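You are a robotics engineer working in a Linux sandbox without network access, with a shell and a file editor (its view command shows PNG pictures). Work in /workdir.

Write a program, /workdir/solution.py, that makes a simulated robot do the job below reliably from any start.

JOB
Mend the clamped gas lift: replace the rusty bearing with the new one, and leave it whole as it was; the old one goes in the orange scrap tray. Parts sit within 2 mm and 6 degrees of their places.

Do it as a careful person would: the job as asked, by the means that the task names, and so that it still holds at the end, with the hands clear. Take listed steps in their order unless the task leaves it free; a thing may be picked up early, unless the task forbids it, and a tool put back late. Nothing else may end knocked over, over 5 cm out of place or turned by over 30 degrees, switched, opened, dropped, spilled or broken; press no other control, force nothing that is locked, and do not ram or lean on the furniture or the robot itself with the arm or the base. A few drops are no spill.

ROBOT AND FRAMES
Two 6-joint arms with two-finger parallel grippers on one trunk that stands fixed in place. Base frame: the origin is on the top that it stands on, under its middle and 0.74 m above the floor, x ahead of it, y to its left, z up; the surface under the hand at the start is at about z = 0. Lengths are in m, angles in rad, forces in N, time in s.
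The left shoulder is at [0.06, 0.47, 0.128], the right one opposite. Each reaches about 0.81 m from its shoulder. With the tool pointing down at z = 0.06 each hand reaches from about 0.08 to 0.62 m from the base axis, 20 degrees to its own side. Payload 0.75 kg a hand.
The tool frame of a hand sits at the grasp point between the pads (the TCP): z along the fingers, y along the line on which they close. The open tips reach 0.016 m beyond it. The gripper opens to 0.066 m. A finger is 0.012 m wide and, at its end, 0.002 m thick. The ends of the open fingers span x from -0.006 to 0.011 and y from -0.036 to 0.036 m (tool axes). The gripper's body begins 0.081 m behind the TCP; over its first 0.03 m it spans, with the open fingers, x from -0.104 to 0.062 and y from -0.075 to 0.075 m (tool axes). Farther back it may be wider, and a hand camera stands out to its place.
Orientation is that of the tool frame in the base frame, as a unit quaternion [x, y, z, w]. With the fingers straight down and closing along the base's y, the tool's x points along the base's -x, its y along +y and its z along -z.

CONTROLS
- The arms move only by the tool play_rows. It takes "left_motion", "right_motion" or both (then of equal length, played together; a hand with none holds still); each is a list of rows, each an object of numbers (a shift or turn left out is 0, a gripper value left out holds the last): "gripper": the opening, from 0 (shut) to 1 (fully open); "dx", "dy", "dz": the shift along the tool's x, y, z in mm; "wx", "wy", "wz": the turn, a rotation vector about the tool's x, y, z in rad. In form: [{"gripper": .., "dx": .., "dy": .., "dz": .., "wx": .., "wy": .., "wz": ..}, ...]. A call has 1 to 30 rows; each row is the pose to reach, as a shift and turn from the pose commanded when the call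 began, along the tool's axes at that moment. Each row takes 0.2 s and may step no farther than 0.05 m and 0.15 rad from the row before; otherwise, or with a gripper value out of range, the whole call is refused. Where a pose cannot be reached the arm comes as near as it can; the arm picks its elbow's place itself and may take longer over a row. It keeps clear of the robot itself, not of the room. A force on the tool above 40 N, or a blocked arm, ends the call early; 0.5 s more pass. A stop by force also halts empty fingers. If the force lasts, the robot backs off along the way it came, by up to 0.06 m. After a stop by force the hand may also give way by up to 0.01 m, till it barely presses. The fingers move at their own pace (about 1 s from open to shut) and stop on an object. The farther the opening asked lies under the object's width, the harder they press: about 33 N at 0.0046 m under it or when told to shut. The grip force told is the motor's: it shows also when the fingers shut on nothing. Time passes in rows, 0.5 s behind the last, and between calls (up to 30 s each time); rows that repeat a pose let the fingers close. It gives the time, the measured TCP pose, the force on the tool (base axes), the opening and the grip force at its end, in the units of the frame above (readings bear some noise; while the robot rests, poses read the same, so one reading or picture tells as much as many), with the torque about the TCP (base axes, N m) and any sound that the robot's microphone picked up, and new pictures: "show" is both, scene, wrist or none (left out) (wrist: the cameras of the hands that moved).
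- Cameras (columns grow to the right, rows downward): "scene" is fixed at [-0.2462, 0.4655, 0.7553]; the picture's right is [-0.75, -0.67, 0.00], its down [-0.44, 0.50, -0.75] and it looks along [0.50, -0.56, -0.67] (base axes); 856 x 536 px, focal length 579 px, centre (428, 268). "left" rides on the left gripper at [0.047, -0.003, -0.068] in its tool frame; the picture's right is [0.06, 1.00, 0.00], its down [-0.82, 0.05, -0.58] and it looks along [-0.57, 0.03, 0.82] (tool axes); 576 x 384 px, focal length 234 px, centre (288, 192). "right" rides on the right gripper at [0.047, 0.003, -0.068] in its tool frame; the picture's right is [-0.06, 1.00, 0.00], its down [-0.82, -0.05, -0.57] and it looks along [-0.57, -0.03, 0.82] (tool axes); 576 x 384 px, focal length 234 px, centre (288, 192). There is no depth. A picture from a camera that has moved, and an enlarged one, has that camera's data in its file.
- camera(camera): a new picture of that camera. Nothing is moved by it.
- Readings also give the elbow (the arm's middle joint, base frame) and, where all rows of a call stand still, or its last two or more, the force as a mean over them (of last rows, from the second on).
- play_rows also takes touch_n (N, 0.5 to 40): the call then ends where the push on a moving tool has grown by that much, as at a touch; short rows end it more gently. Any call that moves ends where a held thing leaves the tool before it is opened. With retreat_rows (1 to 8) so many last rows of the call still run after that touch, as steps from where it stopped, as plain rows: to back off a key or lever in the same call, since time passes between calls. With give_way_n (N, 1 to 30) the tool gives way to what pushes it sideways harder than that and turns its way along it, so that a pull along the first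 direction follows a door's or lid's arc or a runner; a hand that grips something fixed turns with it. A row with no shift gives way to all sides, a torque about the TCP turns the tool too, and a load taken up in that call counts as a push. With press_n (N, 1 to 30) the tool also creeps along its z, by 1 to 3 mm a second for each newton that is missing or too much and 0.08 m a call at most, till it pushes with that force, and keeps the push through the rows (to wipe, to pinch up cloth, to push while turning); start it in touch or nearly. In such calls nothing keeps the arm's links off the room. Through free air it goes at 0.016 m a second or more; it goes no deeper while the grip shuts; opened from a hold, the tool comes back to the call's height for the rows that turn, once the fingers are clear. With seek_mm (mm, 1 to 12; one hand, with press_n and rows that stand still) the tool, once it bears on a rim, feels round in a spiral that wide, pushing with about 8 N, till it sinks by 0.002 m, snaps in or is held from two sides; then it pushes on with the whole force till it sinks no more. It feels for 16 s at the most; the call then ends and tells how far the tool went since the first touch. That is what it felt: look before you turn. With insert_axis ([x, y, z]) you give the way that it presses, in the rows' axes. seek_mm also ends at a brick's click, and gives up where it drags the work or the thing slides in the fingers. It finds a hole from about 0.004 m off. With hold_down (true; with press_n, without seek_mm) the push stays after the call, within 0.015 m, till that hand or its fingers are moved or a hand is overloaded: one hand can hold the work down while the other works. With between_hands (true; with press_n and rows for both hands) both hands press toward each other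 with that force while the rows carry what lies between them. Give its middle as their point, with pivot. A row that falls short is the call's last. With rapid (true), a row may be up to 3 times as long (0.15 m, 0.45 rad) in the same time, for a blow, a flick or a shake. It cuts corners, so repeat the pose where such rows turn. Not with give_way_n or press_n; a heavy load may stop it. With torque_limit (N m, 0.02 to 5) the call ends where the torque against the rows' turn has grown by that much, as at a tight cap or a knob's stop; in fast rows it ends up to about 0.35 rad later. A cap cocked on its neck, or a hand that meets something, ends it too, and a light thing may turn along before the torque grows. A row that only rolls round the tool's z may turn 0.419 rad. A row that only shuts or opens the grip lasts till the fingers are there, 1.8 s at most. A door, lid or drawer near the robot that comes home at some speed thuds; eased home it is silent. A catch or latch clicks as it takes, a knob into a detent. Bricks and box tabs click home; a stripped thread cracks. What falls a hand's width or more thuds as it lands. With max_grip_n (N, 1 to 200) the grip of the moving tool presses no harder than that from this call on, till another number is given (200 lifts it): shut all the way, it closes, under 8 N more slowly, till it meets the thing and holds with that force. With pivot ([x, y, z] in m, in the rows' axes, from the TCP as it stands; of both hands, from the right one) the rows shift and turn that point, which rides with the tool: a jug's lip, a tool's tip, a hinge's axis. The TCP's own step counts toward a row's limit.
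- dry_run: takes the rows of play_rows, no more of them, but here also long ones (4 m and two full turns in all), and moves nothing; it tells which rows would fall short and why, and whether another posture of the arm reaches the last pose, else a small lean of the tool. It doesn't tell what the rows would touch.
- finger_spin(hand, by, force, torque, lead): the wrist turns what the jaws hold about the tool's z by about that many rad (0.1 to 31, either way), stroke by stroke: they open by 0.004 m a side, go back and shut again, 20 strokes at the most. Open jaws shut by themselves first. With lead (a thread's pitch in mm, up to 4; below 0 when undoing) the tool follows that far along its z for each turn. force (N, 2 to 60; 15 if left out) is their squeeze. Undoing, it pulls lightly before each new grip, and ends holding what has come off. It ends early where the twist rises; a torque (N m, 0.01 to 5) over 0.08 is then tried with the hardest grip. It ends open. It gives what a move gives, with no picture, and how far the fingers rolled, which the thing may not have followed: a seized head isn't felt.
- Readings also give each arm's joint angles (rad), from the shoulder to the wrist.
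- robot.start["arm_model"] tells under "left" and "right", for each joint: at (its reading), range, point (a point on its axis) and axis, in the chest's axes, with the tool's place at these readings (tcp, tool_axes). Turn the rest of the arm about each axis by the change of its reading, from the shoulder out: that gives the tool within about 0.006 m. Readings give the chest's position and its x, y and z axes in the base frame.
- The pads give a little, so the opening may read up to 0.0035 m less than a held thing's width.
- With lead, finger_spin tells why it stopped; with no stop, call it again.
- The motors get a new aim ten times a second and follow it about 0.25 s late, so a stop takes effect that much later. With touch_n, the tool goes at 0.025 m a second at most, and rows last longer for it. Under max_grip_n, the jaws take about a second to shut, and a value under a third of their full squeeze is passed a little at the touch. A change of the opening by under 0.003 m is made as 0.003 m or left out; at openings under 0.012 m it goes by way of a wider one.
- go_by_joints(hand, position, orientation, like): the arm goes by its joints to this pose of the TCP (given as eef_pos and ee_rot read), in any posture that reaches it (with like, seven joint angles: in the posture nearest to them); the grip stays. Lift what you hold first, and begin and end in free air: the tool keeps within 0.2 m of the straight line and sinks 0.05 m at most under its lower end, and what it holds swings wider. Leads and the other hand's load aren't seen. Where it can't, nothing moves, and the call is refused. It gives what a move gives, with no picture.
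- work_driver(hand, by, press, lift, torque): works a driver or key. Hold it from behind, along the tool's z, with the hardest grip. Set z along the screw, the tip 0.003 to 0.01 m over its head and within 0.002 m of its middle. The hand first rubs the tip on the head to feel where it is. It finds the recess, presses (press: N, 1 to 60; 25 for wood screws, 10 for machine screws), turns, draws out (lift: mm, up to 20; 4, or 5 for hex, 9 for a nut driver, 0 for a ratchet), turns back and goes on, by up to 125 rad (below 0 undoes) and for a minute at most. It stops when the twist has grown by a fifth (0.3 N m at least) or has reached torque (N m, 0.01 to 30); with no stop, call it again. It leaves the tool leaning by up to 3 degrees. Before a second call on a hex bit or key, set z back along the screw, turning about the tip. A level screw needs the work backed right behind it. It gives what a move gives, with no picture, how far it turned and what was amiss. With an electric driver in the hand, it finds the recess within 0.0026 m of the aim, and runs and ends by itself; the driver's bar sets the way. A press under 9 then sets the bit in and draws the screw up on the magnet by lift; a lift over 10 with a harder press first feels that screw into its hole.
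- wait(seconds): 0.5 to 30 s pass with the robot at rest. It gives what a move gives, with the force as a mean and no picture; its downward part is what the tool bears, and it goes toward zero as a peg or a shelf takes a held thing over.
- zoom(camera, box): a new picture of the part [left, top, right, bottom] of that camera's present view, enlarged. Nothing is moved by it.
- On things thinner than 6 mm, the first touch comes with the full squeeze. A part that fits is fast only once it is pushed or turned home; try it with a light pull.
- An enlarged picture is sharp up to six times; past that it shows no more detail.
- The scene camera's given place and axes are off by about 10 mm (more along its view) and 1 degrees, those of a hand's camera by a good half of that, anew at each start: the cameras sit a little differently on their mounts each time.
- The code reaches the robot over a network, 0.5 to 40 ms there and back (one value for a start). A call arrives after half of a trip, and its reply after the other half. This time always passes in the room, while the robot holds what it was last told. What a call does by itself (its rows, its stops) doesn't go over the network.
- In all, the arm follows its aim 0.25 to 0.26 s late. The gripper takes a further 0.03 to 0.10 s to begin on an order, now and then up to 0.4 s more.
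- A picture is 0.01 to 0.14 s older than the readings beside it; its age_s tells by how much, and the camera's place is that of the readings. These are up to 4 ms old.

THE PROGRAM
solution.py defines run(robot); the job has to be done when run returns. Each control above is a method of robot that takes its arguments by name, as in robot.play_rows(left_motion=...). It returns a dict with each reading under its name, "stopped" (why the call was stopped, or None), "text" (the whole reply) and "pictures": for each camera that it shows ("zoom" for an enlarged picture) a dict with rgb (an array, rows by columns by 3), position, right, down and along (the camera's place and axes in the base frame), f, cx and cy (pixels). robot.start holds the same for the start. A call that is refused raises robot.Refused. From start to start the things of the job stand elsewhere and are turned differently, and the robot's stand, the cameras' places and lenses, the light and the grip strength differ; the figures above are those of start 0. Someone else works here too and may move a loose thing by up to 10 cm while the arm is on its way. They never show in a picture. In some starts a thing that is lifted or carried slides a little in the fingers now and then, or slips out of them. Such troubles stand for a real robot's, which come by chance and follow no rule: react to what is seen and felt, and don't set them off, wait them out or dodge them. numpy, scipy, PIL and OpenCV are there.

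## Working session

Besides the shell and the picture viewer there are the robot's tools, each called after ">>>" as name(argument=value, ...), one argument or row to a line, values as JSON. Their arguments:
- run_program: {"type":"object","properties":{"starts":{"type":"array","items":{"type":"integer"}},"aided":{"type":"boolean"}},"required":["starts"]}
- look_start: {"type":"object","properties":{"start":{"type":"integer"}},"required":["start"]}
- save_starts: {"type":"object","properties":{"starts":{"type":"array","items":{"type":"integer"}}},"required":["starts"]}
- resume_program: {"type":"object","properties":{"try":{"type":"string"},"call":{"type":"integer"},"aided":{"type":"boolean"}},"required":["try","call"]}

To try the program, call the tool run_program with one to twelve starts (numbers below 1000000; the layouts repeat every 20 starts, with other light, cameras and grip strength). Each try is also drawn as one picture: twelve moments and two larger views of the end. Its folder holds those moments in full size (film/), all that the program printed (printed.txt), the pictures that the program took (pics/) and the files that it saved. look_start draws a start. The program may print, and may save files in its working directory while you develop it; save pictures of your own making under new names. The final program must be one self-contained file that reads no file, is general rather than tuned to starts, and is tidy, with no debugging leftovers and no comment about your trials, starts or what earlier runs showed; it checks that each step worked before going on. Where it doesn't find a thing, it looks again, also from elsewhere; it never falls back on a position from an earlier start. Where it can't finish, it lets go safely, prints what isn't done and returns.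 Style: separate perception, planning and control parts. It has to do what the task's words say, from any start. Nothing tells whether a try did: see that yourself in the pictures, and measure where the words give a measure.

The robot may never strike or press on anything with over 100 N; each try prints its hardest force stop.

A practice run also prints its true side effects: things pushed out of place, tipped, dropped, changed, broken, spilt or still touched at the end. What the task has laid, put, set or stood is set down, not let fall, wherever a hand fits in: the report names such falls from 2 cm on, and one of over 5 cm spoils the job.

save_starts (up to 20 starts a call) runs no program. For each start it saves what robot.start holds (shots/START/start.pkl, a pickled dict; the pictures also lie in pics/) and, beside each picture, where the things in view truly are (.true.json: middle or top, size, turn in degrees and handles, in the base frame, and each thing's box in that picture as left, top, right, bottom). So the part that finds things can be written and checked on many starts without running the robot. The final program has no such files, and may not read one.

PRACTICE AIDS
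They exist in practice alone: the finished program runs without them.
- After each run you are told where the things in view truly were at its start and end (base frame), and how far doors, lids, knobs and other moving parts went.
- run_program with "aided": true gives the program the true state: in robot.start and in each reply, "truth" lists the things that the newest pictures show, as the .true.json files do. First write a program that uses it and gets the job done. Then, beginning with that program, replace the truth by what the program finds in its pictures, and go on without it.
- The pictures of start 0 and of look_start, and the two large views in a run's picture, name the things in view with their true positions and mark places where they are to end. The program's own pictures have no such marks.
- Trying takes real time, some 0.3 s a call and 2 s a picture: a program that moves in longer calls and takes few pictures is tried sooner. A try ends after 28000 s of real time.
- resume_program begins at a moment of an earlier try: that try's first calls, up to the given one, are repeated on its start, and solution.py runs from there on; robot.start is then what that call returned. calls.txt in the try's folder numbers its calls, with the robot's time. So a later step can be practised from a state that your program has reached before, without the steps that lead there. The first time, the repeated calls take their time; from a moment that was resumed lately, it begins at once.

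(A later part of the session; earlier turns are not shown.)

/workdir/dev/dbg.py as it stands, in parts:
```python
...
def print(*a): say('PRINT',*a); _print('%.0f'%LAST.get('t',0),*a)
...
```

```bash
cd /workdir && cat src/50_job.py
```

```text
# ---------------------------------------------------------------------------------------------------------
# The job
# ---------------------------------------------------------------------------------------------------------

ATTEMPTS = 8


class Job:
    def __init__(self, robot):
        self.robot = robot
        self.left, self.right = Arm(robot, "left"), Arm(robot, "right")
        self.left.partner, self.right.partner = self.right, self.left
        self.bench = Bench()
        self.scout = Scout(robot, self.bench)
        self.shunned = []  # the axes with which a hand has failed to pick up the present part
        self.missed = []  # the parts for which a whole search has been in vain, once for each search

    @property
    def busy(self):
        return self.right if self.left.parked else self.left

    # Taking hold

    def grasp(self, arm, part, top, axes, hold, flush):
        """Takes hold of a part, hold under its top; flush says that the pads feel their way to what it lies on.

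        One that hangs on the rod over its seat may be askew, so there the pads take whatever width they meet."""
        goal = top - hold * UP - MM * ahead(axes)
        if arm.sink(goal - (0.012 if flush else -2 * MM) * UP, axes, max(3.5 * MM, hold / 4)):
            arm.settle(goal, axes, step=5 * MM)
        elif arm.point[2] > goal[2] + 7 * MM:
            raise Mishap("something is in the way")
        else:
            goal[2] = arm.point[2]
            arm.settle(goal + 2.5 * MM * UP, axes, height=1.5 * MM)
            arm.move(goal - 2.5 * MM * UP, axes, 2 * MM)
        arm.grip(part)
        askew = part in self.bench.stack and not self.bench.seated(part)
        least = 2 * MM if askew else 2 * part.radius - (9 * MM if part is TUBE else 6 * MM)
        if not least < arm.opening < 2 * part.radius + 2 * MM:
            arm.release(part.opening)
            raise Mishap("the fingers missed it")
        self.bench.note_held(part)
        return goal

    def take_off(self, arm, part):
        """Draws a part off the rod."""
        bench = self.bench
        tip = bench.tips[arm.side]
        axes = arm.chain.rod_stance(tip)
        arm.travel(tip, axes)
        top = self.scout.hover_on_rod(arm, part)
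        if part is CAP and RUSTY in bench.stack and list(bench.loose) == [NEW]:
            tip = bench.tips[arm.side] = top - CAP.seat * UP
            bench.stack[CAP] = CAP.seat
        top[2] = (top[2] + 2 * (tip[2] + bench.stack[part])) / 3
        goal = self.grasp(arm, part, top, axes, part.hold, part is BRASS and bench.seated(part))
        if part in (RING, RUSTY):
            self.part_from_washer(arm, goal, axes)
        arm.move(at_height(goal, tip[2] + part.hang + 0.012), axes, 8 * MM if part is TUBE else 4 * MM)
        self.scout.check_grip(arm)

    def part_from_washer(self, arm, seat, axes):
        """Lifts the held part to the rod's end, and puts it back if the washer under it has come along."""
        part = arm.load
        arm.move(seat + (4 * MM - part.seat) * UP, axes, 4 * MM)
        top = arm.point + arm.axes @ self.scout.check_grip(arm)
        if shows_washer_under(arm.look(top, 0.02), part, top):
            arm.sink(seat, axes, 7 * MM)
            arm.release(part.opening)
            raise Mishap("the washer clings to it")

    def choose_hand(self, arm, part, point, normal):
        """The arm and the axes with which a loose part is best picked up; the other arm only if it does far better."""
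        (cost, axes), (other_cost, other_axes) = (
            each.best_stance(point, part.opening, self.bench.obstacles(each.side, part), self.shunned, normal,
                             0.35 if part is TUBE else 1) for each in (arm, arm.partner))
        if axes is None and other_axes is None:
            raise Mishap("no hand reaches it")
        return (arm, axes) if cost < other_cost + 2 else (arm.partner, other_axes)

    def pick_up(self, arm, part, found, skim=False):
        """Picks up a loose part, with this arm if that goes well; gives how it is turned in the hand.

        With skim, the pads keep clear of what it lies on."""
        turns = turns_like(found.axes)
        hold = 1.4 * part.radius if turns is LYING else min(part.hold, part.height) if skim else part.hold
        arm, axes = self.choose_hand(arm, part, found.place - hold * UP, found.axes[:, 2])
        self.shunned.append(axes)
        arm.travel(found.place, axes, part.opening)
        arm.move(found.place + 0.06 * UP, axes)
        seen = self.scout.sight(arm, part, found.place, 0.03, 0.02, turns)
        if seen is None:
            raise Mishap("it isn't where it should be")
        seen = self.scout.hover(arm, part, seen.place, axes, 8 * MM, turns)
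        goal = self.grasp(arm, part, seen.place, axes, hold, part.hang == 0 and not (skim or turns is LYING))
        arm.move(goal + 0.025 * UP, axes, 5 * MM)
        self.shunned.clear()
        if turns is LYING or turns is UPTURNED:
            arm.hang = np.hypot(part.radius, part.height / 2) + 0.018
            return turns
        return turns_like(seen.axes) if np.isclose(pitch_of(axes), PITCH) else LEANING

    def fetch(self, arm, part):
        """Takes a part from wherever it is, squarely and the right way up.

        One that is out of reach is handed over by way of the table, one that leans is first laid flat, and one
        that has toppled is set down on its far side until it stands."""
        if part in self.bench.stack:
            return self.take_off(arm, part)
        for _ in range(ATTEMPTS):
            found = self.scout.search(arm, part)
            if found is None:
                return self.miss(part)
            turns = self.pick_up(arm, part, found)
            if turns is LYING or turns is UPTURNED:
                self.lay_aside(self.busy, pitch=TUBE_PITCH if part is TUBE else BACK_PITCH)
            elif arm.partner.load:
                self.lay_aside(arm.partner, arm)
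            elif turns is LEANING:
                self.lay_aside(arm)
            else:
                return None
        raise Mishap("it doesn't come to stand")

    def miss(self, part):
        """After a search in vain, moves the part that came off just before: the missing one may lie under it."""
        bench = self.bench
        self.missed.append(part)
        if self.missed.count(part) == 3:
            raise Failure(f"the {part.name} can't be found")
        cover = dict(zip(COVERS[1:] + (RUSTY,), COVERS)).get(part)
        found = cover in bench.loose and self.scout.search(self.right, cover)
        if found:
            bench.loose[part] = found.place
            self.pick_up(self.right, cover, found, skim=True)
            self.lay_aside(self.busy)
        bench.loose.pop(part, None)
        raise Mishap("it isn't on the table")

    # Letting go

    def set_down(self, arm, spot, axes, leave):
        """Lowers the held part until the surface near spot bears it, lets go, and rises into the axes leave.

        Gives the part as it is then seen standing there, or None."""
        part = arm.load
        arm.settle(spot + (arm.hang + 0.012) * UP, axes, 3 * MM, 2 * MM, 0.025)
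        if arm.sink(spot - 0.025 * UP, axes, 3.5 * MM):
            raise Mishap("nothing bears it there")
        top = self.bench.loose[part] = at_height(arm.point, spot[2] + part.height)
        arm.release(part.opening)
        arm.move(top + 0.03 * UP, leave, 0.01)
        seen = self.scout.sight(arm, part, top, 10 * MM, 10 * MM)
        if seen:
            self.bench.loose[part] = seen.place
        return seen

    def lay_aside(self, arm, *others, pitch=PITCH):
        """Sets the held part down on the table with some pitch of the hand, within reach of other arms too."""
        part = arm.load
        for spot in islice(self.bench.berths(part, [each.chain for each in (arm,) + others], pitch), 40):
            axes = arm.chain.stance(spot)
            if arm.can_reach(spot + part.hang * UP, axes):
                arm.travel(spot, axes)
                if pitch != PITCH:
                    arm.move(spot + (arm.hang + 0.04) * UP, axes)
                return self.set_down(arm, spot, arm.chain.stance(spot, pitch), axes)
        raise Failure(f"there is no free spot for the {part.name}")

    @staticmethod
    def press_home(arm, seat, axes):
        """Presses the cap on until it snaps, by aiming the soft arm well under its seat."""
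        for depth in (0.028, 0.05):
            arm.sink(seat - depth * UP, axes, 5 * MM, depth, PRESS_FORCE)
            arm.move(seat, axes, 5 * MM)
            if "snap" in arm.heard:
                return
        raise Mishap("it doesn't snap on")

    def thread(self, arm):
        """Lowers the held part over the rod, down to its seat."""
        part, tip = arm.load, self.bench.tips[arm.side]
        axes = arm.chain.rod_stance(tip)
        arm.travel(tip, axes)
        arm.heard = ""
        held = axes @ self.scout.check_grip(arm)
        arm.settle(tip + (part.height + 8 * MM) * UP - held, axes, 1.5 * MM, 3 * MM)
        if part is TUBE and not arm.sink(tip + (part.mouth + 8 * MM) * UP - held, axes, 15 * MM, 8 * MM):
            raise Mishap("it doesn't go over the cylinder")
        for shift in np.array([(0, 0, 0), (0, 0, 0), (0, 1, 0), (0, -1, 0), (1, 0, 0), (-1, 0, 0)]) * MM:
            aim = tip + shift - axes @ self.scout.check_grip(arm)
            arm.settle(aim + (part.mouth + 3 * MM) * UP, axes, 0.5 * MM, 1.8 * MM, 3 * MM)
            arm.sink(aim + (part.mouth - 8 * MM - part.sag) * UP, axes, 3.7 * MM, 5.5 * MM)
            if arm.point[2] < aim[2] + part.mouth - 2.5 * MM:
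                break
        else:
            raise Mishap("it doesn't go on the rod")
        if part is CAP:
            self.press_home(arm, aim + part.seat * UP, axes)
        else:
            arm.sink(aim + (part.seat - 3 * MM) * UP, axes, 7 * MM, 7 * MM)
        self.bench.stack[part] = part.seat
        arm.release(part.opening)

    # The steps

    def survey(self, _):
        self.scout.survey(self.left, self.right)

    def remove(self, part):
        self.fetch(self.right, part)
        if not self.lay_aside(self.right):
            del self.bench.loose[part]
            raise Mishap("it isn't where it was set down")

    def scrap(self, part):
        arm = self.left
        self.fetch(arm, part)
        floor, axes = self.scout.approach_tray(arm)
        self.set_down(arm, floor, axes, axes)
        tray, seen = self.scout.look_into_tray(arm, axes), self.scout.locate(arm, part, floor, 0.04)
        if not (tray and seen and apart(tray.place, seen.place) < min(TRAY_SIZE) / 2):
            raise Mishap("it isn't in the tray")

    def mount(self, part):
        if not self.bench.seated(part):
            self.fetch(self.right, part)
            self.thread(self.right)
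            self.scout.hover_on_rod(self.right, part)
        if not self.bench.seated(part):
            raise Mishap("it doesn't sit in its place")

    def withdraw(self, _):
        self.busy.park()

    def recover(self, part):
        """After a mishap, gets the hand free and empty, and notes what has become of the part."""
        arm, bench = self.busy, self.bench
        arm.bias = np.zeros(3)
        if arm.load:
            arm.hang = max(arm.hang, 2 * arm.load.radius)
            self.lay_aside(arm)
        elif part:
            arm.release(max(part.opening, arm.opening))
            if part not in bench.loose:
                bench.loose[part] = at_height(arm.point, bench.levels[arm.side] + part.height)
                self.scout.look_on_rod(arm, part)

    def persist(self, name, step, part):
        """Does a step, beginning again after each mishap."""
        for attempt in range(ATTEMPTS):
            try:
                if attempt:
                    self.recover(part)
                return step(part)
            except (Mishap, self.robot.Refused) as mishap:
                print(f"Trying to {name}: {mishap}")
        raise Failure(f"{ATTEMPTS} attempts have failed")

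    def give_up(self):
        """Sets down what the hand holds, right under it if it gets nowhere else, and withdraws."""
        arm = self.busy
        with suppress(Failure, Mishap, self.robot.Refused):
            if arm.load:
                self.lay_aside(arm)
        with suppress(Mishap, self.robot.Refused):
            if arm.load:
                arm.sink(at_height(arm.point, -0.02), arm.axes, 5 * MM)
                arm.release(FULL_OPENING)
            arm.park()

    def run(self):
        steps = ([("find the things", self.survey, None)]
                 + [(f"take off the {part.name}", self.remove, part) for part in COVERS]
                 + [(f"put the {RUSTY.name} into the tray", self.scrap, RUSTY)]
                 + [(f"put on the {part.name}", self.mount, part) for part in (NEW,) + COVERS[::-1]]
                 + [("withdraw the hands", self.withdraw, None)])
        for done, step in enumerate(steps):
            try:
                self.persist(*step)
            except Exception as failure:  # whatever the reason, the hand has to let go safely
                self.give_up()
                print(f"Stopped: {failure}. Not done: {', '.join(name for name, _, _ in steps[done:])}.")
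                return
        print("The lift is mended, and the rusty bearing lies in the tray.")


def run(robot):
    Job(robot).run()
```

```bash
cd /workdir && python3 - <<'E'
import re,glob,os
L=[l.split() for l in open('runs/062_start1015/calls.txt')]
# list non-zoom calls with gaps
prev=0
for l in L:
    if l[3] in('go_by_joints',): print(l[0],l[1],l[3],end=' | ')
print()
ps=sorted(glob.glob('runs/062_start1015/pics/*.png'),key=lambda p:int(os.path.basename(p).split('_')[0]))
print([os.path.basename(p)[:-4] for p in ps if 'zoom' not in p])
print([os.path.basename(p).split('_')[0] for p in ps if 'zoom' in p][:260])
E
cat runs/062_start1015/pics/1000_zoom.json | head -c 800
```

```text
1 2.7 go_by_joints | 30 32.2 go_by_joints | 
['000_scene', '000_left', '000_right', '004_left', '027_left', '030_left', '032_left', '037_right', '042_right', '047_right', '049_right', '052_right', '054_right', '057_right', '065_right', '2677_left', '2681_left', '2683_left', '2695_left']
['005', '006', '009', '011', '013', '014', '015', '016', '018', '021', '023', '024', '025', '026', '038', '039', '059', '061', '062', '063', '064', '069', '086', '105', '110', '125', '140', '144', '155', '186', '189', '205', '206', '208', '224', '229', '242', '255', '261', '266', '268', '269', '270', '272', '273', '274', '275', '276', '277', '278', '279', '280', '281', '282', '283', '284', '285', '288', '289', '290', '291', '292', '293', '294', '295', '296', '298', '299', '300', '301', '302', '303', '304', '305', '307', '308', '309', '310', '311', '312', '313', '314', '315', '317', '318', '319', '320', '321', '322', '323', '324', '325', '327', '328', '329', '330', '331', '332', '334', '335', '336', '337', '338', '339', '340', '341', '342', '343', '344', '346', '347', '348', '349', '350', '351', '353',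 '354', '355', '356', '357', '358', '359', '360', '361', '362', '363', '364', '365', '366', '367', '369', '370', '372', '373', '374', '375', '376', '377', '378', '379', '380', '381', '382', '383', '384', '387', '388', '389', '390', '391', '392', '393', '394', '395', '396', '397', '398', '399', '400', '401', '402', '403', '405', '406', '407', '409', '410', '411', '412', '413', '414', '415', '416', '417', '418', '419', '420', '421', '422', '424', '425', '426', '427', '428', '429', '430', '431', '433', '434', '435', '436', '437', '438', '439', '440', '441', '443', '444', '445', '446', '447', '448', '449', '450', '451', '452', '453', '455', '456', '457', '458', '459', '460', '462', '463', '464', '465', '466', '467', '468', '469', '470', '471', '472', '473', '474', '475', '476', '477', '478', '481', '482', '483', '484', '485', '486', '487', '488', '489', '490', '491', '492', '493', '494', '495', '496', '497', '500', '501', '502', '503', '504', '505', '506', '507', '508', '509', '510', '511', '512']
{"position": [0.1937, -0.0204, 0.3488], "right": [-0.9997, 0.0248, 0.0], "down": [0.0245, 0.9917, 0.1264], "along": [0.0031, 0.1263, -0.992], "f": 1403.1, "cx": 524.4, "cy": -153.6, "age_s": 0.034}
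```

```bash
cd /workdir && cat src/40_*.py
```

```text
# ---------------------------------------------------------------------------------------------------------
# Control
# ---------------------------------------------------------------------------------------------------------

TOUCH_FORCE = 13  # what the joints' friction alone doesn't show
PRESS_FORCE = 28  # drives the cap home


class Arm:
    """One arm. Its poses are those of the point between the lowest corners of the two pads."""

    def __init__(self, robot, side):
        self.robot, self.side = robot, side
        self.chain = Chain(side, robot.start["arm_model"][side], np.array(robot.start["chest position"]))
        self.lean = self.chain.lean
        self.bias = np.zeros(3)
        self.load, self.hang, self.width = None, 0.0, 0.0  # the held part, how low it may hang and its width
        self.partner, self.parked = None, True
        self.gains, self.heard = None, ""
        self.take(robot.start)
        self.commanded = self.tcp, self.read_axes
        view = View(robot.start["pictures"][side])
        self.told_mount = self.read_axes.T @ (view.position - self.tcp), self.read_axes.T @ view.axes
        self.mount = self.told_mount

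    def take(self, reply):
        self.tcp = np.array(reply[self.side + "_eef_pos"])
        self.read_axes = Rotation.from_quat(reply[self.side + "_ee_rot"]).as_matrix()
        self.angles = np.array(reply[self.side + "_joint angles"])[self.chain.used]
        self.opening = reply[self.side + "_grip_width"]
        self.push = reply[self.side + "_ft_force"][2]
        self.heard += reply.get("heard") or ""

    @property
    def axes(self):
        return self.lean.skew(self.angles) @ self.read_axes

    @property
    def point(self):
        return self.tcp + self.axes @ FINGER_CORNER

    @property
    def eye(self):
        return self.tcp + self.axes @ self.mount[0]

    def look(self, middle=None, half=None):
        """A view from the hand, of everything or of what lies within half of middle, with the camera's true pose."""
        if middle is None:
            view = View(self.robot.camera(camera=self.side)["pictures"][self.side], self.gains)
        else:
            reply = self.robot.zoom(camera=self.side, box=self.box(middle, half))
            view = View(reply["pictures"]["zoom"], self.gains)
        self.read_axes = view.axes @ self.told_mount[1].T
        self.tcp = view.position - self.read_axes @ self.told_mount[0]
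        view.position, view.axes = self.eye, self.axes @ self.mount[1]
        return view

    def box(self, middle, half):
        told = self.robot.start["pictures"][self.side]
        local = (self.axes.T @ (middle - self.tcp) - self.mount[0]) @ self.mount[1]
        size, depth = np.array(told["rgb"].shape[1::-1], float), max(local[2], 0.02)
        reach = size / 2 * np.clip(2 * told["f"] * half / depth / size[1], 1 / 6, 1)
        pixel = np.clip(np.array([told["cx"], told["cy"]]) + told["f"] * local[:2] / depth, reach, size - reach)
        return np.concatenate([pixel - reach, pixel + reach]).tolist()

    def calibrate(self):
        """Measures the camera's colour cast on the table, and its place on the hand against the fingers."""
        self.gains = self.look().balance()
        for half in (0.07, 0.042):
            view = self.look(self.point, half)
            fingers = find_fingers(view, self.tcp, self.axes, self.opening)
            if fingers.share < 0.6:
                return False
            self.mount = fingers.axes.T @ (view.position - fingers.place), fingers.axes.T @ view.axes
        return True

    def level(self, up, point):
        """Learns that what seems to be the direction up is upright; gives where a point seen just now then is."""
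        change = turn(np.cross(up, UP))
        self.lean.learn(self.angles, change @ self.lean.skew(self.angles))
        return self.tcp + change @ (point - self.tcp)

    def rows(self, poses):
        tcp, axes = self.commanded
        return [dict(zip(("dx", "dy", "dz", "wx", "wy", "wz"),
                         np.concatenate([axes.T @ (p - tcp) / MM, turn_of(axes.T @ a)]).tolist())) for p, a in poses]

    def play(self, poses, opening=None, **options):
        """Sends poses of the TCP as rows."""
        rows = self.rows(poses)
        if opening is not None:
            rows = [dict(row, gripper=float(np.clip(opening / FULL_OPENING, 0, 1))) for row in rows]
        reply = self.robot.play_rows(**{self.side + "_motion": rows}, **options)
        self.take(reply)
        self.commanded = poses[-1]
        trouble = reply["stopped"] or next((name for name in reply if "out of reach" in name), None)
        if self.load and self.opening < self.width - 7 * MM or "left the tool" in (trouble or ""):
            self.load, trouble = None, "it has slipped out of the fingers"
        if trouble:
            self.commanded = self.tcp, self.read_axes
            self.swing_to(self.point, self.axes, self.angles)
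            raise Mishap(trouble)

    def command(self, point, axes, angles, friction=0.0, lead=1.0):
        """The pose to ask for, so that the soft joints come to a pose; and their angles there."""
        tcp, read_axes = point - axes @ FINGER_CORNER, self.lean.skew(angles).T @ axes
        goal, _ = self.chain.inverse(tcp, read_axes, angles)
        sag, drag = self.chain.slack(goal)
        extra = self.chain.forward(goal)[2] @ (sag + lead * drag * np.clip((goal - angles) * friction, -1, 1))
        weight = self.load.sag * UP if self.load else 0
        return (tcp + self.bias + weight + extra[:3], turn(extra[3:]) @ read_axes), goal

    def swing_to(self, point, axes, angles):
        """Goes to a pose by the joints, through free air, and into the posture nearest to some angles."""
        (tcp, read_axes), angles = self.command(point, axes, angles)
        like = np.zeros(7)
        like[self.chain.used] = angles
        try:
            self.take(self.robot.go_by_joints(hand=self.side, position=tcp.tolist(), like=like.tolist(),
                                              orientation=Rotation.from_matrix(read_axes).as_quat().tolist()))
        except self.robot.Refused as refusal:
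            raise Mishap(str(refusal)) from refusal
        self.commanded = tcp, read_axes

    def follow(self, path, opening=None, lead=1.0):
        """Goes through poses, leading each joint by its friction while it moves."""
        angles, _ = self.chain.inverse(self.tcp, self.read_axes, self.angles)
        poses = [self.commanded]
        for point, axes in path:
            pose, angles = self.command(point, axes, angles, len(path) / 0.0012, lead)
            poses += self.steps(poses[-1], pose)
        poses += [poses[-1], self.command(*path[-1], angles)[0]]
        for first in range(1, len(poses), 30):
            self.play(poses[first:first + 30], opening)

    @staticmethod
    def steps(start, end, shift=0.045, angle=0.14):
        """Poses that lead from one pose to another in steps no longer than shift and angle."""
        rotation = turn_of(end[1] @ start[1].T)
        count = int(max(np.linalg.norm(end[0] - start[0]) / shift, np.linalg.norm(rotation) / angle)) + 1
        return [(start[0] + (end[0] - start[0]) * k, turn(rotation * k) @ start[1])
                for k in np.arange(1, count + 1) / count]

    def move(self, point, axes, step=0.025, opening=None, lead=1.0):
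        """Goes straight to a pose."""
        self.follow(self.steps((self.point, self.axes), (point, axes), step, 0.1), opening, lead)

    def settle(self, point, axes, level=0.8 * MM, height=MM, step=0.015, opening=None):
        """Goes to a pose and corrects until it is within level and height of it, more gently after an overshoot."""
        lead = 1.0
        for _ in range(8):
            before = point - self.point
            self.move(point, axes, step, opening, lead)
            miss = point - self.point
            if self.push > 1.5 * TOUCH_FORCE and miss[2] < 0:
                raise Mishap("something is in the way")
            if miss @ before < -0.5 * before @ before:
                lead *= 0.75
            else:
                self.bias += np.clip(0.7 * miss - 0.35 * np.clip(miss, -1.5 * MM, 1.5 * MM), -3 * MM, 3 * MM)
                self.bias = np.clip(self.bias, -12 * MM, 12 * MM)
            if np.hypot(*miss[:2]) < level and abs(miss[2]) < height:
                break
        if np.linalg.norm(miss) > max(4 * MM, 2 * height):
            raise Mishap("the hand doesn't get to its place")

    def sink(self, point, axes, stride, lag=4.5 * MM, force=TOUCH_FORCE):
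        """Goes down to a point, stride by stride; tells whether it got there, held up by less than lag and force."""
        for z in np.append(np.arange(self.point[2] - stride, point[2] + MM, -stride), point[2]):
            self.move(at_height(point, z), axes, step=max(stride / 5, 1.5 * MM))
            if self.point[2] - z > lag + (self.load.sag if self.load else 0) or self.push > force:
                return False
            self.bias += 0.4 * np.clip(at_height(point - self.point, 0), -MM, MM)
        return True

    def can_reach(self, point, axes):
        """Whether the robot lets the hand come down to a pose, with some room to spare toward the shoulder."""
        point = point - 0.015 * heading(self.chain.azimuth(point)) - 8 * MM * UP
        poses = [self.command(p, axes, self.chain.posture(p, axes))[0] for p in (point + 0.1 * UP, point)]
        text = self.robot.dry_run(**{self.side + "_motion": self.rows(poses)})["text"]
        must_roll = self.chain.swing(point, axes) * self.chain.swing(self.point, self.axes) < 0
        return "fall short" not in text or (must_roll and "another posture" in text)

    def fly(self, point, axes, opening=None):
        """Goes to the cruising height over a point."""
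        goal = self.chain.polar(at_height(point, cruise(self.load)), axes)
        self.follow(self.chain.route(self.chain.polar(self.point, self.axes), goal), opening)

    def park(self):
        """Withdraws to the arm's own side."""
        if not self.parked:
            self.fly(*self.chain.tucked(0))
            self.parked = True

    def travel(self, point, axes, opening=None):
        """Goes to the cruising height over a point, once the other arm is out of the way."""
        self.partner.park()
        self.parked = False
        self.fly(point, axes, opening)

    def best_stance(self, point, opening, obstacles, shunned=(), normal=UP, most_askew=1):
        """The cost of the best way for the hand to work at a point, and its axes; these are None if there is none."""
        stances = rank_stances(self.chain, point, opening, obstacles, shunned, normal, most_askew)
        return next(((cost, axes) for cost, axes in stances if self.can_reach(point, axes)), (np.inf, None))

    def grip(self, part):
        self.play([self.commanded] * 4, 0, max_grip_n=part.squeeze)
        self.load, self.hang, self.width = part, part.height, self.opening

    def release(self, opening):
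        """Stops pushing and opens the fingers where they are."""
        self.load = None
        self.play([self.commanded] * 2, opening)
        self.move(self.point, self.axes)
```

```bash
cd /workdir && python3 - <<'E'
from PIL import Image, ImageDraw
import glob,os
ids=[186,189,205,206,208,224,229,242,255,261,266,268,269,270,272]
W=400;H=267
im=Image.new('RGB',(W*5,H*3))
for k,i in enumerate(ids):
    p=f'runs/062_start1015/pics/{i:03d}_zoom.png'
    t=Image.open(p).convert('RGB').resize((W,H))
    ImageDraw.Draw(t).text((4,4),str(i),fill=(255,0,0))
    im.paste(t,(k%5*W,k//5*H))
im.save('/tmp/m1015.png')
E
```

```text
(no output)
```

View /tmp/m1015.png

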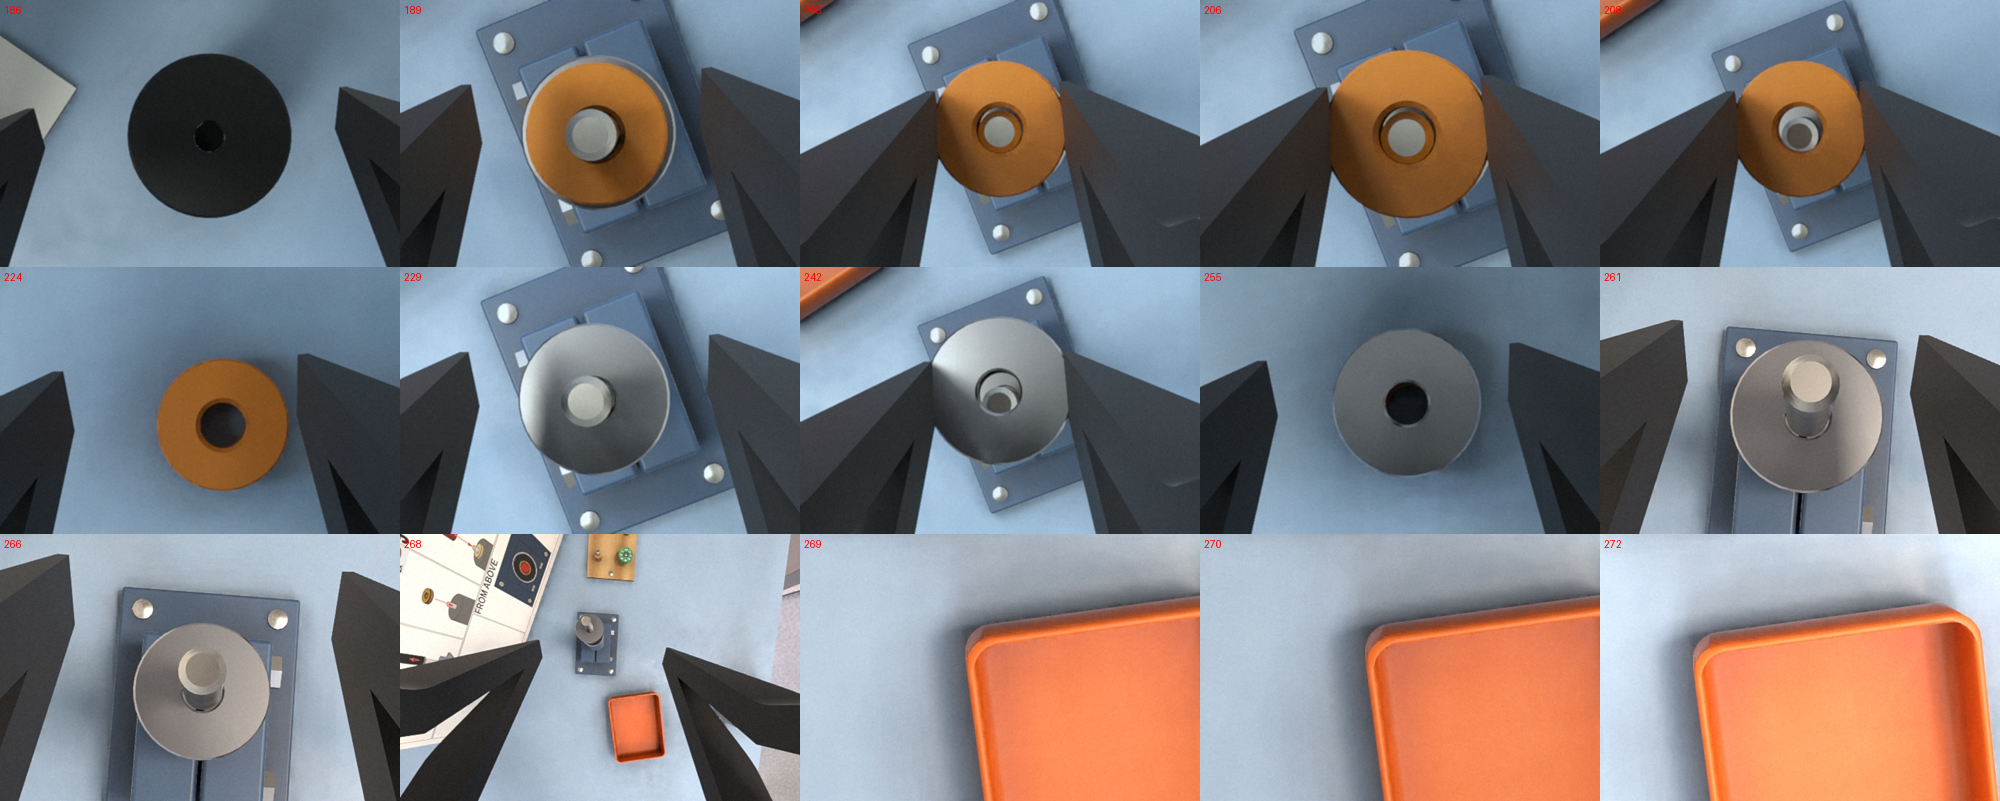

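```bash
cd /workdir && python3 - <<'E'
from PIL import Image, ImageDraw
import glob,os
L=[l.split() for l in open('runs/062_start1015/calls.txt')]
ps=sorted(glob.glob('runs/062_start1015/pics/*_zoom.png'),key=lambda p:int(os.path.basename(p).split('_')[0]))
ids=[int(os.path.basename(p).split('_')[0]) for p in ps]
# zooms that follow several moves (close work), after call 266
sel=[i for a,i in zip(ids,ids[1:]) if i-a>=4 and i>270]
print(sel)
sel=sel[:48]
W=250;H=167
im=Image.new('RGB',(W*8,H*6))
for k,i in enumerate(sel):
    t=Image.open(f'runs/062_start1015/pics/{i:03d}_zoom.png').convert('RGB').resize((W,H))
    ImageDraw.Draw(t).text((4,4),str(i),fill=(255,0,0))
    im.paste(t,(k%8*W,k//8*H))
im.save('/tmp/m1015b.png')
E
```

```text
[566, 898, 902, 1530, 1534, 2055, 2084, 2089, 2304, 2566, 2590, 2595, 2607, 2634, 2643, 2654, 2662, 2693, 2705, 2721, 2725, 2738, 2745, 2764, 2783, 2790, 2808, 2826, 2833, 2848, 2860, 2882, 2889, 2907, 2919, 2932, 2939, 2954, 2976]
```

View /tmp/m1015b.png

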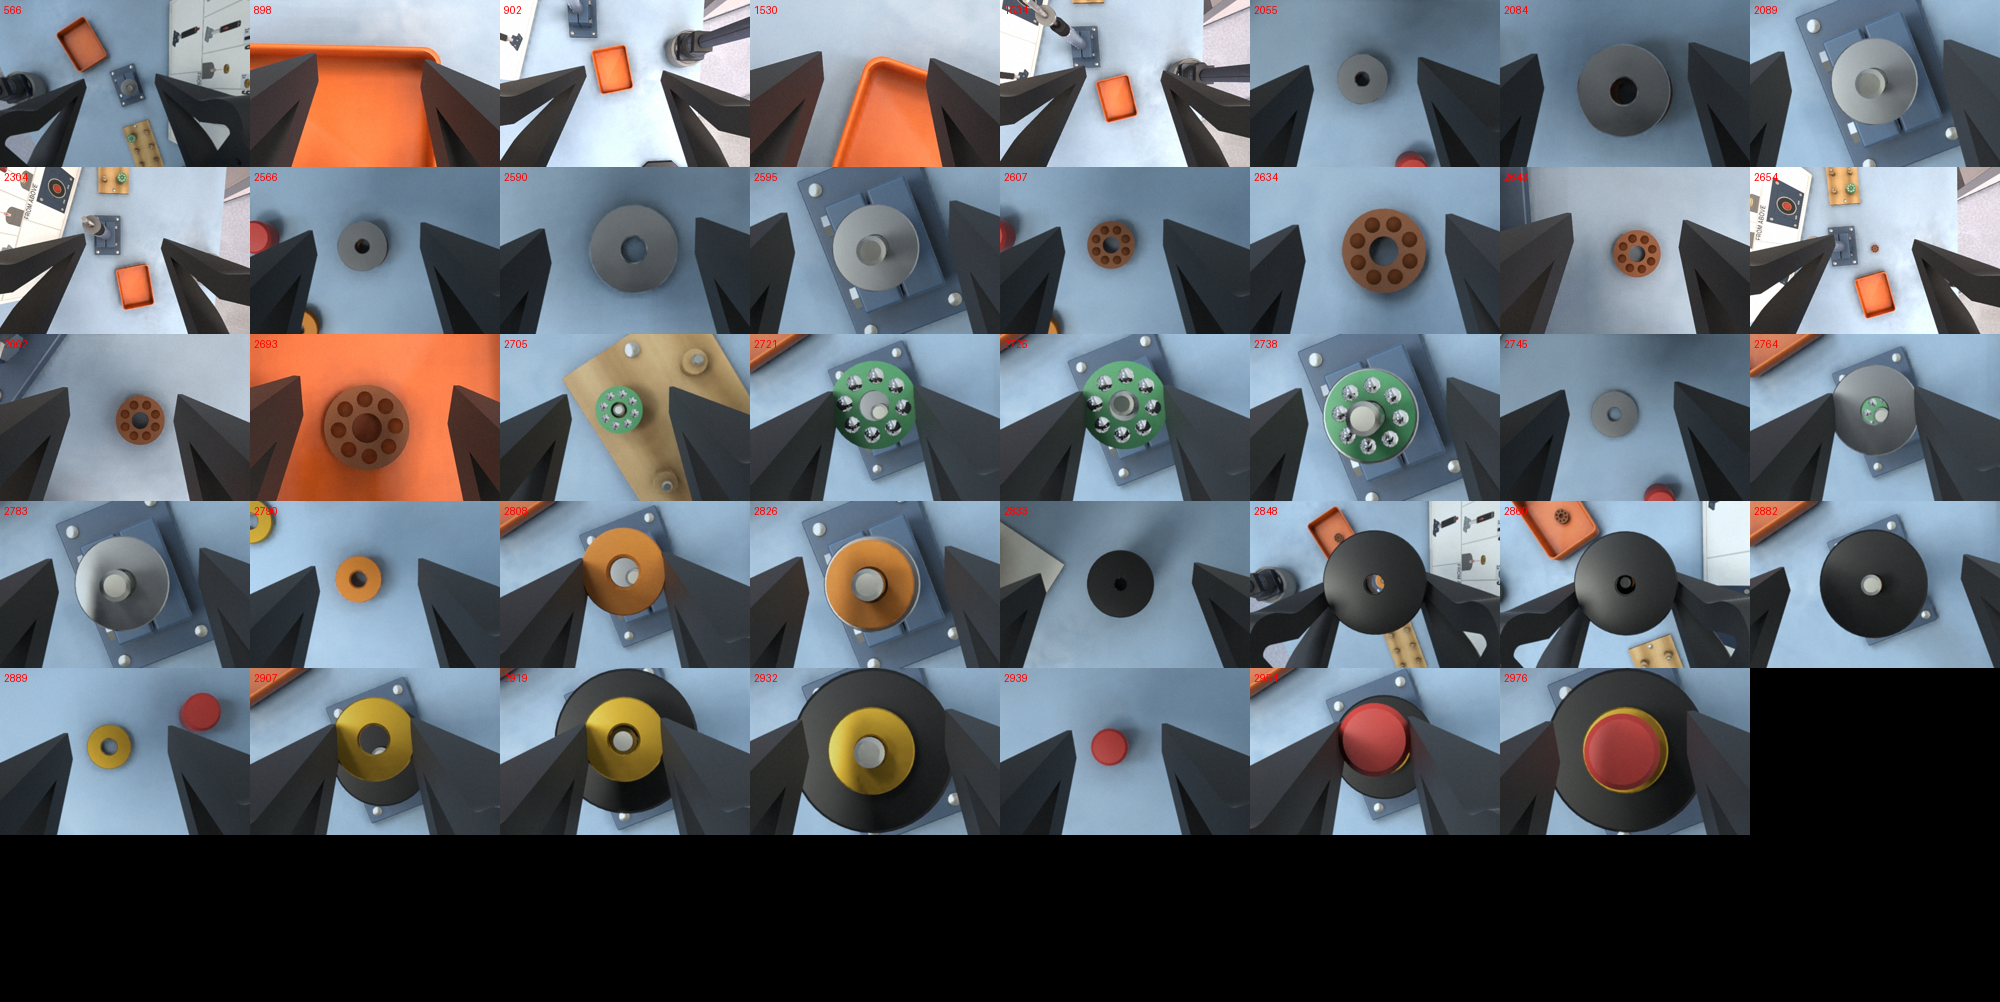

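```bash
cd /workdir && ls src old | head -60; cat mk.sh; cat src/45_*.py 2>/dev/null || ls src
```

```text
old:
final_039.py
final_061.py
src_v1
src_v10
src_v2
src_v3
src_v4
src_v5
src_v6
src_v7
src_v8
src_v9

src:
10_base.py
20_see.py
30_plan.py
40_arm.py
45_scout.py
50_job.py
#!/bin/bash
cd /workdir
if [ "$1" = final ]; then cat src/[1-5]*.py > solution.py; else cat src/[1-5]*.py dev/dbg.py ${1:+dev/$1.py} > solution.py; fi
python3 -m py_compile solution.py; python3 -m pyflakes solution.py 2>/dev/null
# ---------------------------------------------------------------------------------------------------------
# Scouting
# ---------------------------------------------------------------------------------------------------------

class Scout:
    """Takes the hands' cameras to where they can find things, and notes on the bench what they show."""

    def __init__(self, robot, bench):
        self.robot, self.bench = robot, bench

    # The fixed things

    def overviews(self, arm):
        """Wide views: from the scene camera, then from a hand on its way round its shoulder."""
        yield View(self.robot.start["pictures"]["scene"])
        yield View(self.robot.camera(camera="scene")["pictures"]["scene"])
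        yield from self.look_round(arm, (0.7, 1.1, 0.3))

    @staticmethod
    def look_round(arm, azimuths):
        for azimuth in azimuths:
            arm.travel(*arm.chain.tucked(azimuth))
            yield arm.look()

    def spot(self, arm, find, name):
        for view in self.overviews(arm):
            sighting = find(view)
            if sighting:
                return sighting
        raise Mishap(f"the {name} can't be found")

    @staticmethod
    def wake(arm):
        """Turns a hand into its working posture at its own side, and calibrates its camera."""
        arm.partner.park()
        point, axes = arm.chain.tucked(0, LEAFLET_HEIGHT + 0.07)
        arm.swing_to(point, axes, arm.chain.posture(point, axes))
        for z in (0.12, 0.18, 0.08):
            arm.move(at_height(point, z), axes, opening=FULL_OPENING)
            if arm.calibrate():
                return
        raise Mishap(f"the {arm.side} camera doesn't show the fingers")

    def level_on_board(self, arm, axes):
        """Levels a hand, just over the board, against the board's face."""
        bench = self.bench
        yaws = turn_of(bench.board.axes)[2] + np.radians(range(-8, 9, 2))
        for _ in range(3):
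            arm.move(bench.board.place + 0.08 * UP, axes, opening=FULL_OPENING)
            board = find_rectangle(arm.look(), bench.board.place, BOARD_SIZE, 0.025, yaws)
            if board.share < 0.7:
                return False
            bench.board = board._replace(place=arm.level(board.axes[:, 2], board.place))
            bench.levels[arm.side] = bench.board.place[2] - BOARD_HEIGHT
            if tilt_of(board.axes) < np.radians(1):
                return True
        return False

    def measure_board(self, arm):
        bench = self.bench
        bench.board = self.spot(arm, find_board, "peg board")
        for _ in range(3):
            arm.travel(bench.board.place, arm.chain.stance(bench.board.place))
            bench.board = find_board(arm.look(), bench.board.place, 0.2) or bench.board
            _, axes = arm.best_stance(bench.board.place + 0.08 * UP, FULL_OPENING, bench.obstacles(arm.side))
            if axes is not None:
                arm.travel(bench.board.place, axes)
                if self.level_on_board(arm, axes):
                    return
        raise Mishap("the peg board can't be measured")

    def level_on_lift(self, arm, tip):
        """Levels a hand, just over the whole lift, against the line from its plate to its cap."""
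        tube = self.sight(arm, TUBE, tip + TUBE.seat * UP, 5 * MM, 20 * MM)
        cap = tube and self.sight(arm, CAP, tube.place + (CAP.seat - TUBE.seat) * UP, 3 * MM, 3 * MM)
        if not cap:
            return False
        foot = cap.place - (CAP.seat + ROD_HEIGHT - PLATE_HEIGHT) * UP
        plate = find_rectangle(arm.look(foot, 0.11), foot, PLATE_SIZE, 0.035, np.radians(range(0, 180, 3)))
        if plate.share < 0.4:
            return False
        up, self.bench.plate = unit(cap.place - plate.place), plate
        self.bench.tips[arm.side] = arm.level(up, cap.place) - CAP.seat * UP
        return up[2] > np.cos(np.radians(1))

    def measure_lift(self, arm, tip):
        """Finds the rod's tip under the cap, near tip, and levels the hand there."""
        axes = arm.chain.rod_stance(tip)
        back = -0.05 * ahead(axes)
        arm.travel(tip + back, axes, FULL_OPENING)
        for _ in range(7):
            patch = find_patch(arm.look(tip, 0.07), CAP.paint, tip + CAP.seat * UP, 0.07, np.pi * CAP.radius ** 2)
            if patch:
                tip = at_height(patch.place, tip[2])
            if patch and apart(tip, arm.eye) < 6 * MM:
                if self.level_on_lift(arm, tip):
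                    self.bench.levels.setdefault(arm.side, self.bench.tips[arm.side][2] - ROD_HEIGHT)
                    return
                tip = self.bench.tips.get(arm.side, tip)
            arm.move(at_height(tip + (arm.point - arm.eye if patch else 2 * back), CRUISE + 0.015), axes)
        raise Mishap(f"the {arm.side} hand can't measure the lift")

    def survey(self, left, right):
        """Calibrates both hands, and finds the lift, the board, the leaflet and the bare table."""
        bench = self.bench
        self.wake(left)
        self.measure_lift(left, self.spot(left, find_lift, "lift").place)
        views = [left.look(), *self.look_round(left, (1.1, 0.5))]
        self.wake(right)
        self.measure_board(right)
        bench.loose[NEW] = bench.board.place + NEW.height * UP
        views += self.look_round(right, (-0.2, 0.4, 1.2))
        self.measure_lift(right, bench.tips["left"])
        bench.table, bench.leaflet = map_table(views + [right.look()])

    def approach_tray(self, arm):
        """Brings a hand over the middle of the tray; gives the middle of its floor and the hand's axes there."""
        bench, level = self.bench, self.bench.levels[arm.side]
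        bench.tray = bench.tray or self.spot(arm, find_tray, "scrap tray")
        arm.travel(*bench.lookout(arm.chain, bench.tray.place - 0.1 * heading(arm.chain.azimuth(bench.tray.place))))
        bench.tray = find_tray(arm.look(), bench.tray.place, 0.25, 0.06) or self.spot(arm, find_tray, "scrap tray")
        _, axes = arm.best_stance(at_height(bench.tray.place, level + TRAY_FLOOR), RUSTY.opening,
                                  bench.obstacles(arm.side, RUSTY))
        if axes is None:
            raise Mishap("the hand doesn't fit into the tray")
        arm.travel(bench.tray.place, axes)
        for _ in range(3):
            tray = self.look_into_tray(arm, axes)
            if tray is None or apart(tray.place, arm.point) > 0.04:
                break
            bench.tray = tray
            if apart(tray.place, arm.point) < 0.015:
                return at_height(tray.place, level + TRAY_FLOOR), axes
        raise Mishap("the tray isn't where it was")

    def look_into_tray(self, arm, axes):
        arm.move(at_height(self.bench.tray.place, self.bench.levels[arm.side] + 0.075), axes)
        return find_tray(arm.look(), self.bench.tray.place, 0.2, 0.06)

    # The parts

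    @staticmethod
    def sight(arm, part, guess, search, depth, turns=UPRIGHT):
        """A part's top within search of guess and within depth of its height; or None."""
        size = max(part.radius, part.height / 2) if turns is LYING else part.radius
        return find_part(arm.look(guess, size + search + 3 * MM), part, guess, search, depth, turns)

    def hover(self, arm, part, top, axes, depth, turns=UPRIGHT):
        """Brings the open fingers just over a part's top, and sights it from there."""
        arm.settle(top + 0.015 * UP, axes, 2 * MM, 3 * MM, 0.025, part.opening)
        seen = self.sight(arm, part, top, 8 * MM, depth, turns)
        if seen is None:
            raise Mishap("it isn't where it should be")
        return seen

    def hover_on_rod(self, arm, part):
        """Hovers over the topmost part on the rod, and notes its height; gives its top."""
        tip = self.bench.tips[arm.side]
        top = self.hover(arm, part, tip + self.bench.stack[part] * UP, arm.chain.rod_stance(tip), 6 * MM).place
        self.bench.note_on_rod(arm.side, part, top)
        return top

    def look_on_rod(self, arm, part):
        """Notes whether a part is the topmost on the rod, and how high."""
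        tip = self.bench.tips[arm.side]
        axes = arm.chain.rod_stance(tip)
        arm.travel(tip, axes, part.opening)
        arm.move(tip + (part.mouth + 0.015) * UP, axes)
        seen = self.sight(arm, part, tip + (part.seat + part.mouth) / 2 * UP, 8 * MM,
                          (part.mouth - part.seat) / 2 + 2 * MM)
        self.bench.stack.pop(part, None)
        if seen:
            self.bench.note_on_rod(arm.side, part, seen.place)

    def check_grip(self, arm):
        """Where the held part's top is from the pads' corners, in the tool frame; it may have slid down."""
        for height in np.arange(arm.load.hold, 0, -9 * MM):
            seen = self.sight(arm, arm.load, arm.point + height * UP, 9 * MM, 5 * MM)
            if seen:
                return arm.axes.T @ (seen.place - arm.point)
        raise Mishap("it doesn't sit squarely in the fingers")

    def locate(self, arm, part, near, within):
        """A loose part within some distance of near, however it lies, as the hand sees it from where it is."""
        level = self.bench.levels[arm.side]
        near = at_height(near, level + part.height)
        view = arm.look(near, within + part.radius)
        seen, face_up = [], [UPRIGHT, UPTURNED] if part.underside else [LEANING]
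        for guess in spot_part(view, part, near, within):
            poses = [(guess, 5 * MM, 25 * MM, turns) for turns in face_up]
            poses.append((view.on_level(guess, level + 2 * part.radius), 0.6 * part.height + 4 * MM, 15 * MM, LYING))
            for top, search, depth, turns in poses:
                found = self.sight(arm, part, top, search, depth, turns)
                if found and found.place[2] > top[2] - 0.015:
                    if found.share > CLEAR_SHARE:
                        return found
                    seen.append(found)
        return clearest(seen)

    def look_over(self, arm, part, near):
        """Looks for a loose part from over a place; then again with shut fingers, which hide other spots."""
        arm.travel(*self.bench.lookout(arm.chain, near), FULL_OPENING)
        near = near if apart(near, arm.point) < 0.15 else arm.point
        seen = self.locate(arm, part, near, 0.25)
        if seen and seen.share > FAIR_SHARE:
            return seen
        arm.play([arm.commanded] * 5, 0.015)
        return clearest([seen, self.locate(arm, part, near, 0.25)])

    def search(self, arm, part):
        """Finds a loose part: where it was last, else with both hands all over the table. Or None."""
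        last = self.bench.loose.get(part, arm.chain.shoulder)
        for finder in (arm, arm.partner) if apart(last, arm.chain.shoulder) < REACH else (arm.partner, arm):
            for near in self.bench.haunts(finder.chain, part):
                seen = self.look_over(finder, part, near)
                if seen and apart(seen.place, finder.point) > 0.06:
                    seen = self.look_over(finder, part, seen.place)
                if seen and seen.share > FAIR_SHARE:
                    self.bench.loose[part] = seen.place
                    return seen
        return None
```

```bash
cd /workdir && cat src/00_*.py | head -220; for d in runs/*; do s=${d##*start}; if [ $((s % 20)) -eq 15 ]; then echo "== $d"; grep -E "^Trying|Stopped|mended" $d/printed.txt | cut -c1-140; fi; done
```

```text
== runs/021_start15
== runs/022_start15
== runs/025_start15
841 The lift is mended, and the rusty bearing lies in the tray.
== runs/035_start75
763 The lift is mended, and the rusty bearing lies in the tray.
== runs/039_start215
Trying to take off the cushion ring: the washer clings to it
The lift is mended, and the rusty bearing lies in the tray.
== runs/045_start315
== runs/045_start335
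== runs/047_start335
== runs/049_start435
953 The lift is mended, and the rusty bearing lies in the tray.
== runs/053_start475
805 The lift is mended, and the rusty bearing lies in the tray.
== runs/054_start495
812 The lift is mended, and the rusty bearing lies in the tray.
== runs/060_start555
1564 The lift is mended, and the rusty bearing lies in the tray.
== runs/062_start1015
Trying to put the rusty bearing into the tray: it isn't where it should be
Trying to put the rusty bearing into the tray: it isn't where it should be
Trying to put the rusty bearing into the tray: it isn't where it should be
Trying to put the rusty bearing into the tray: it isn't on the table
Trying to put the rusty bearing into the tray: it isn't on the table
Trying to put the rusty bearing into the tray: something is in the way
The lift is mended, and the rusty bearing lies in the tray.cat: 'src/00_*.py': No such file or directory
```

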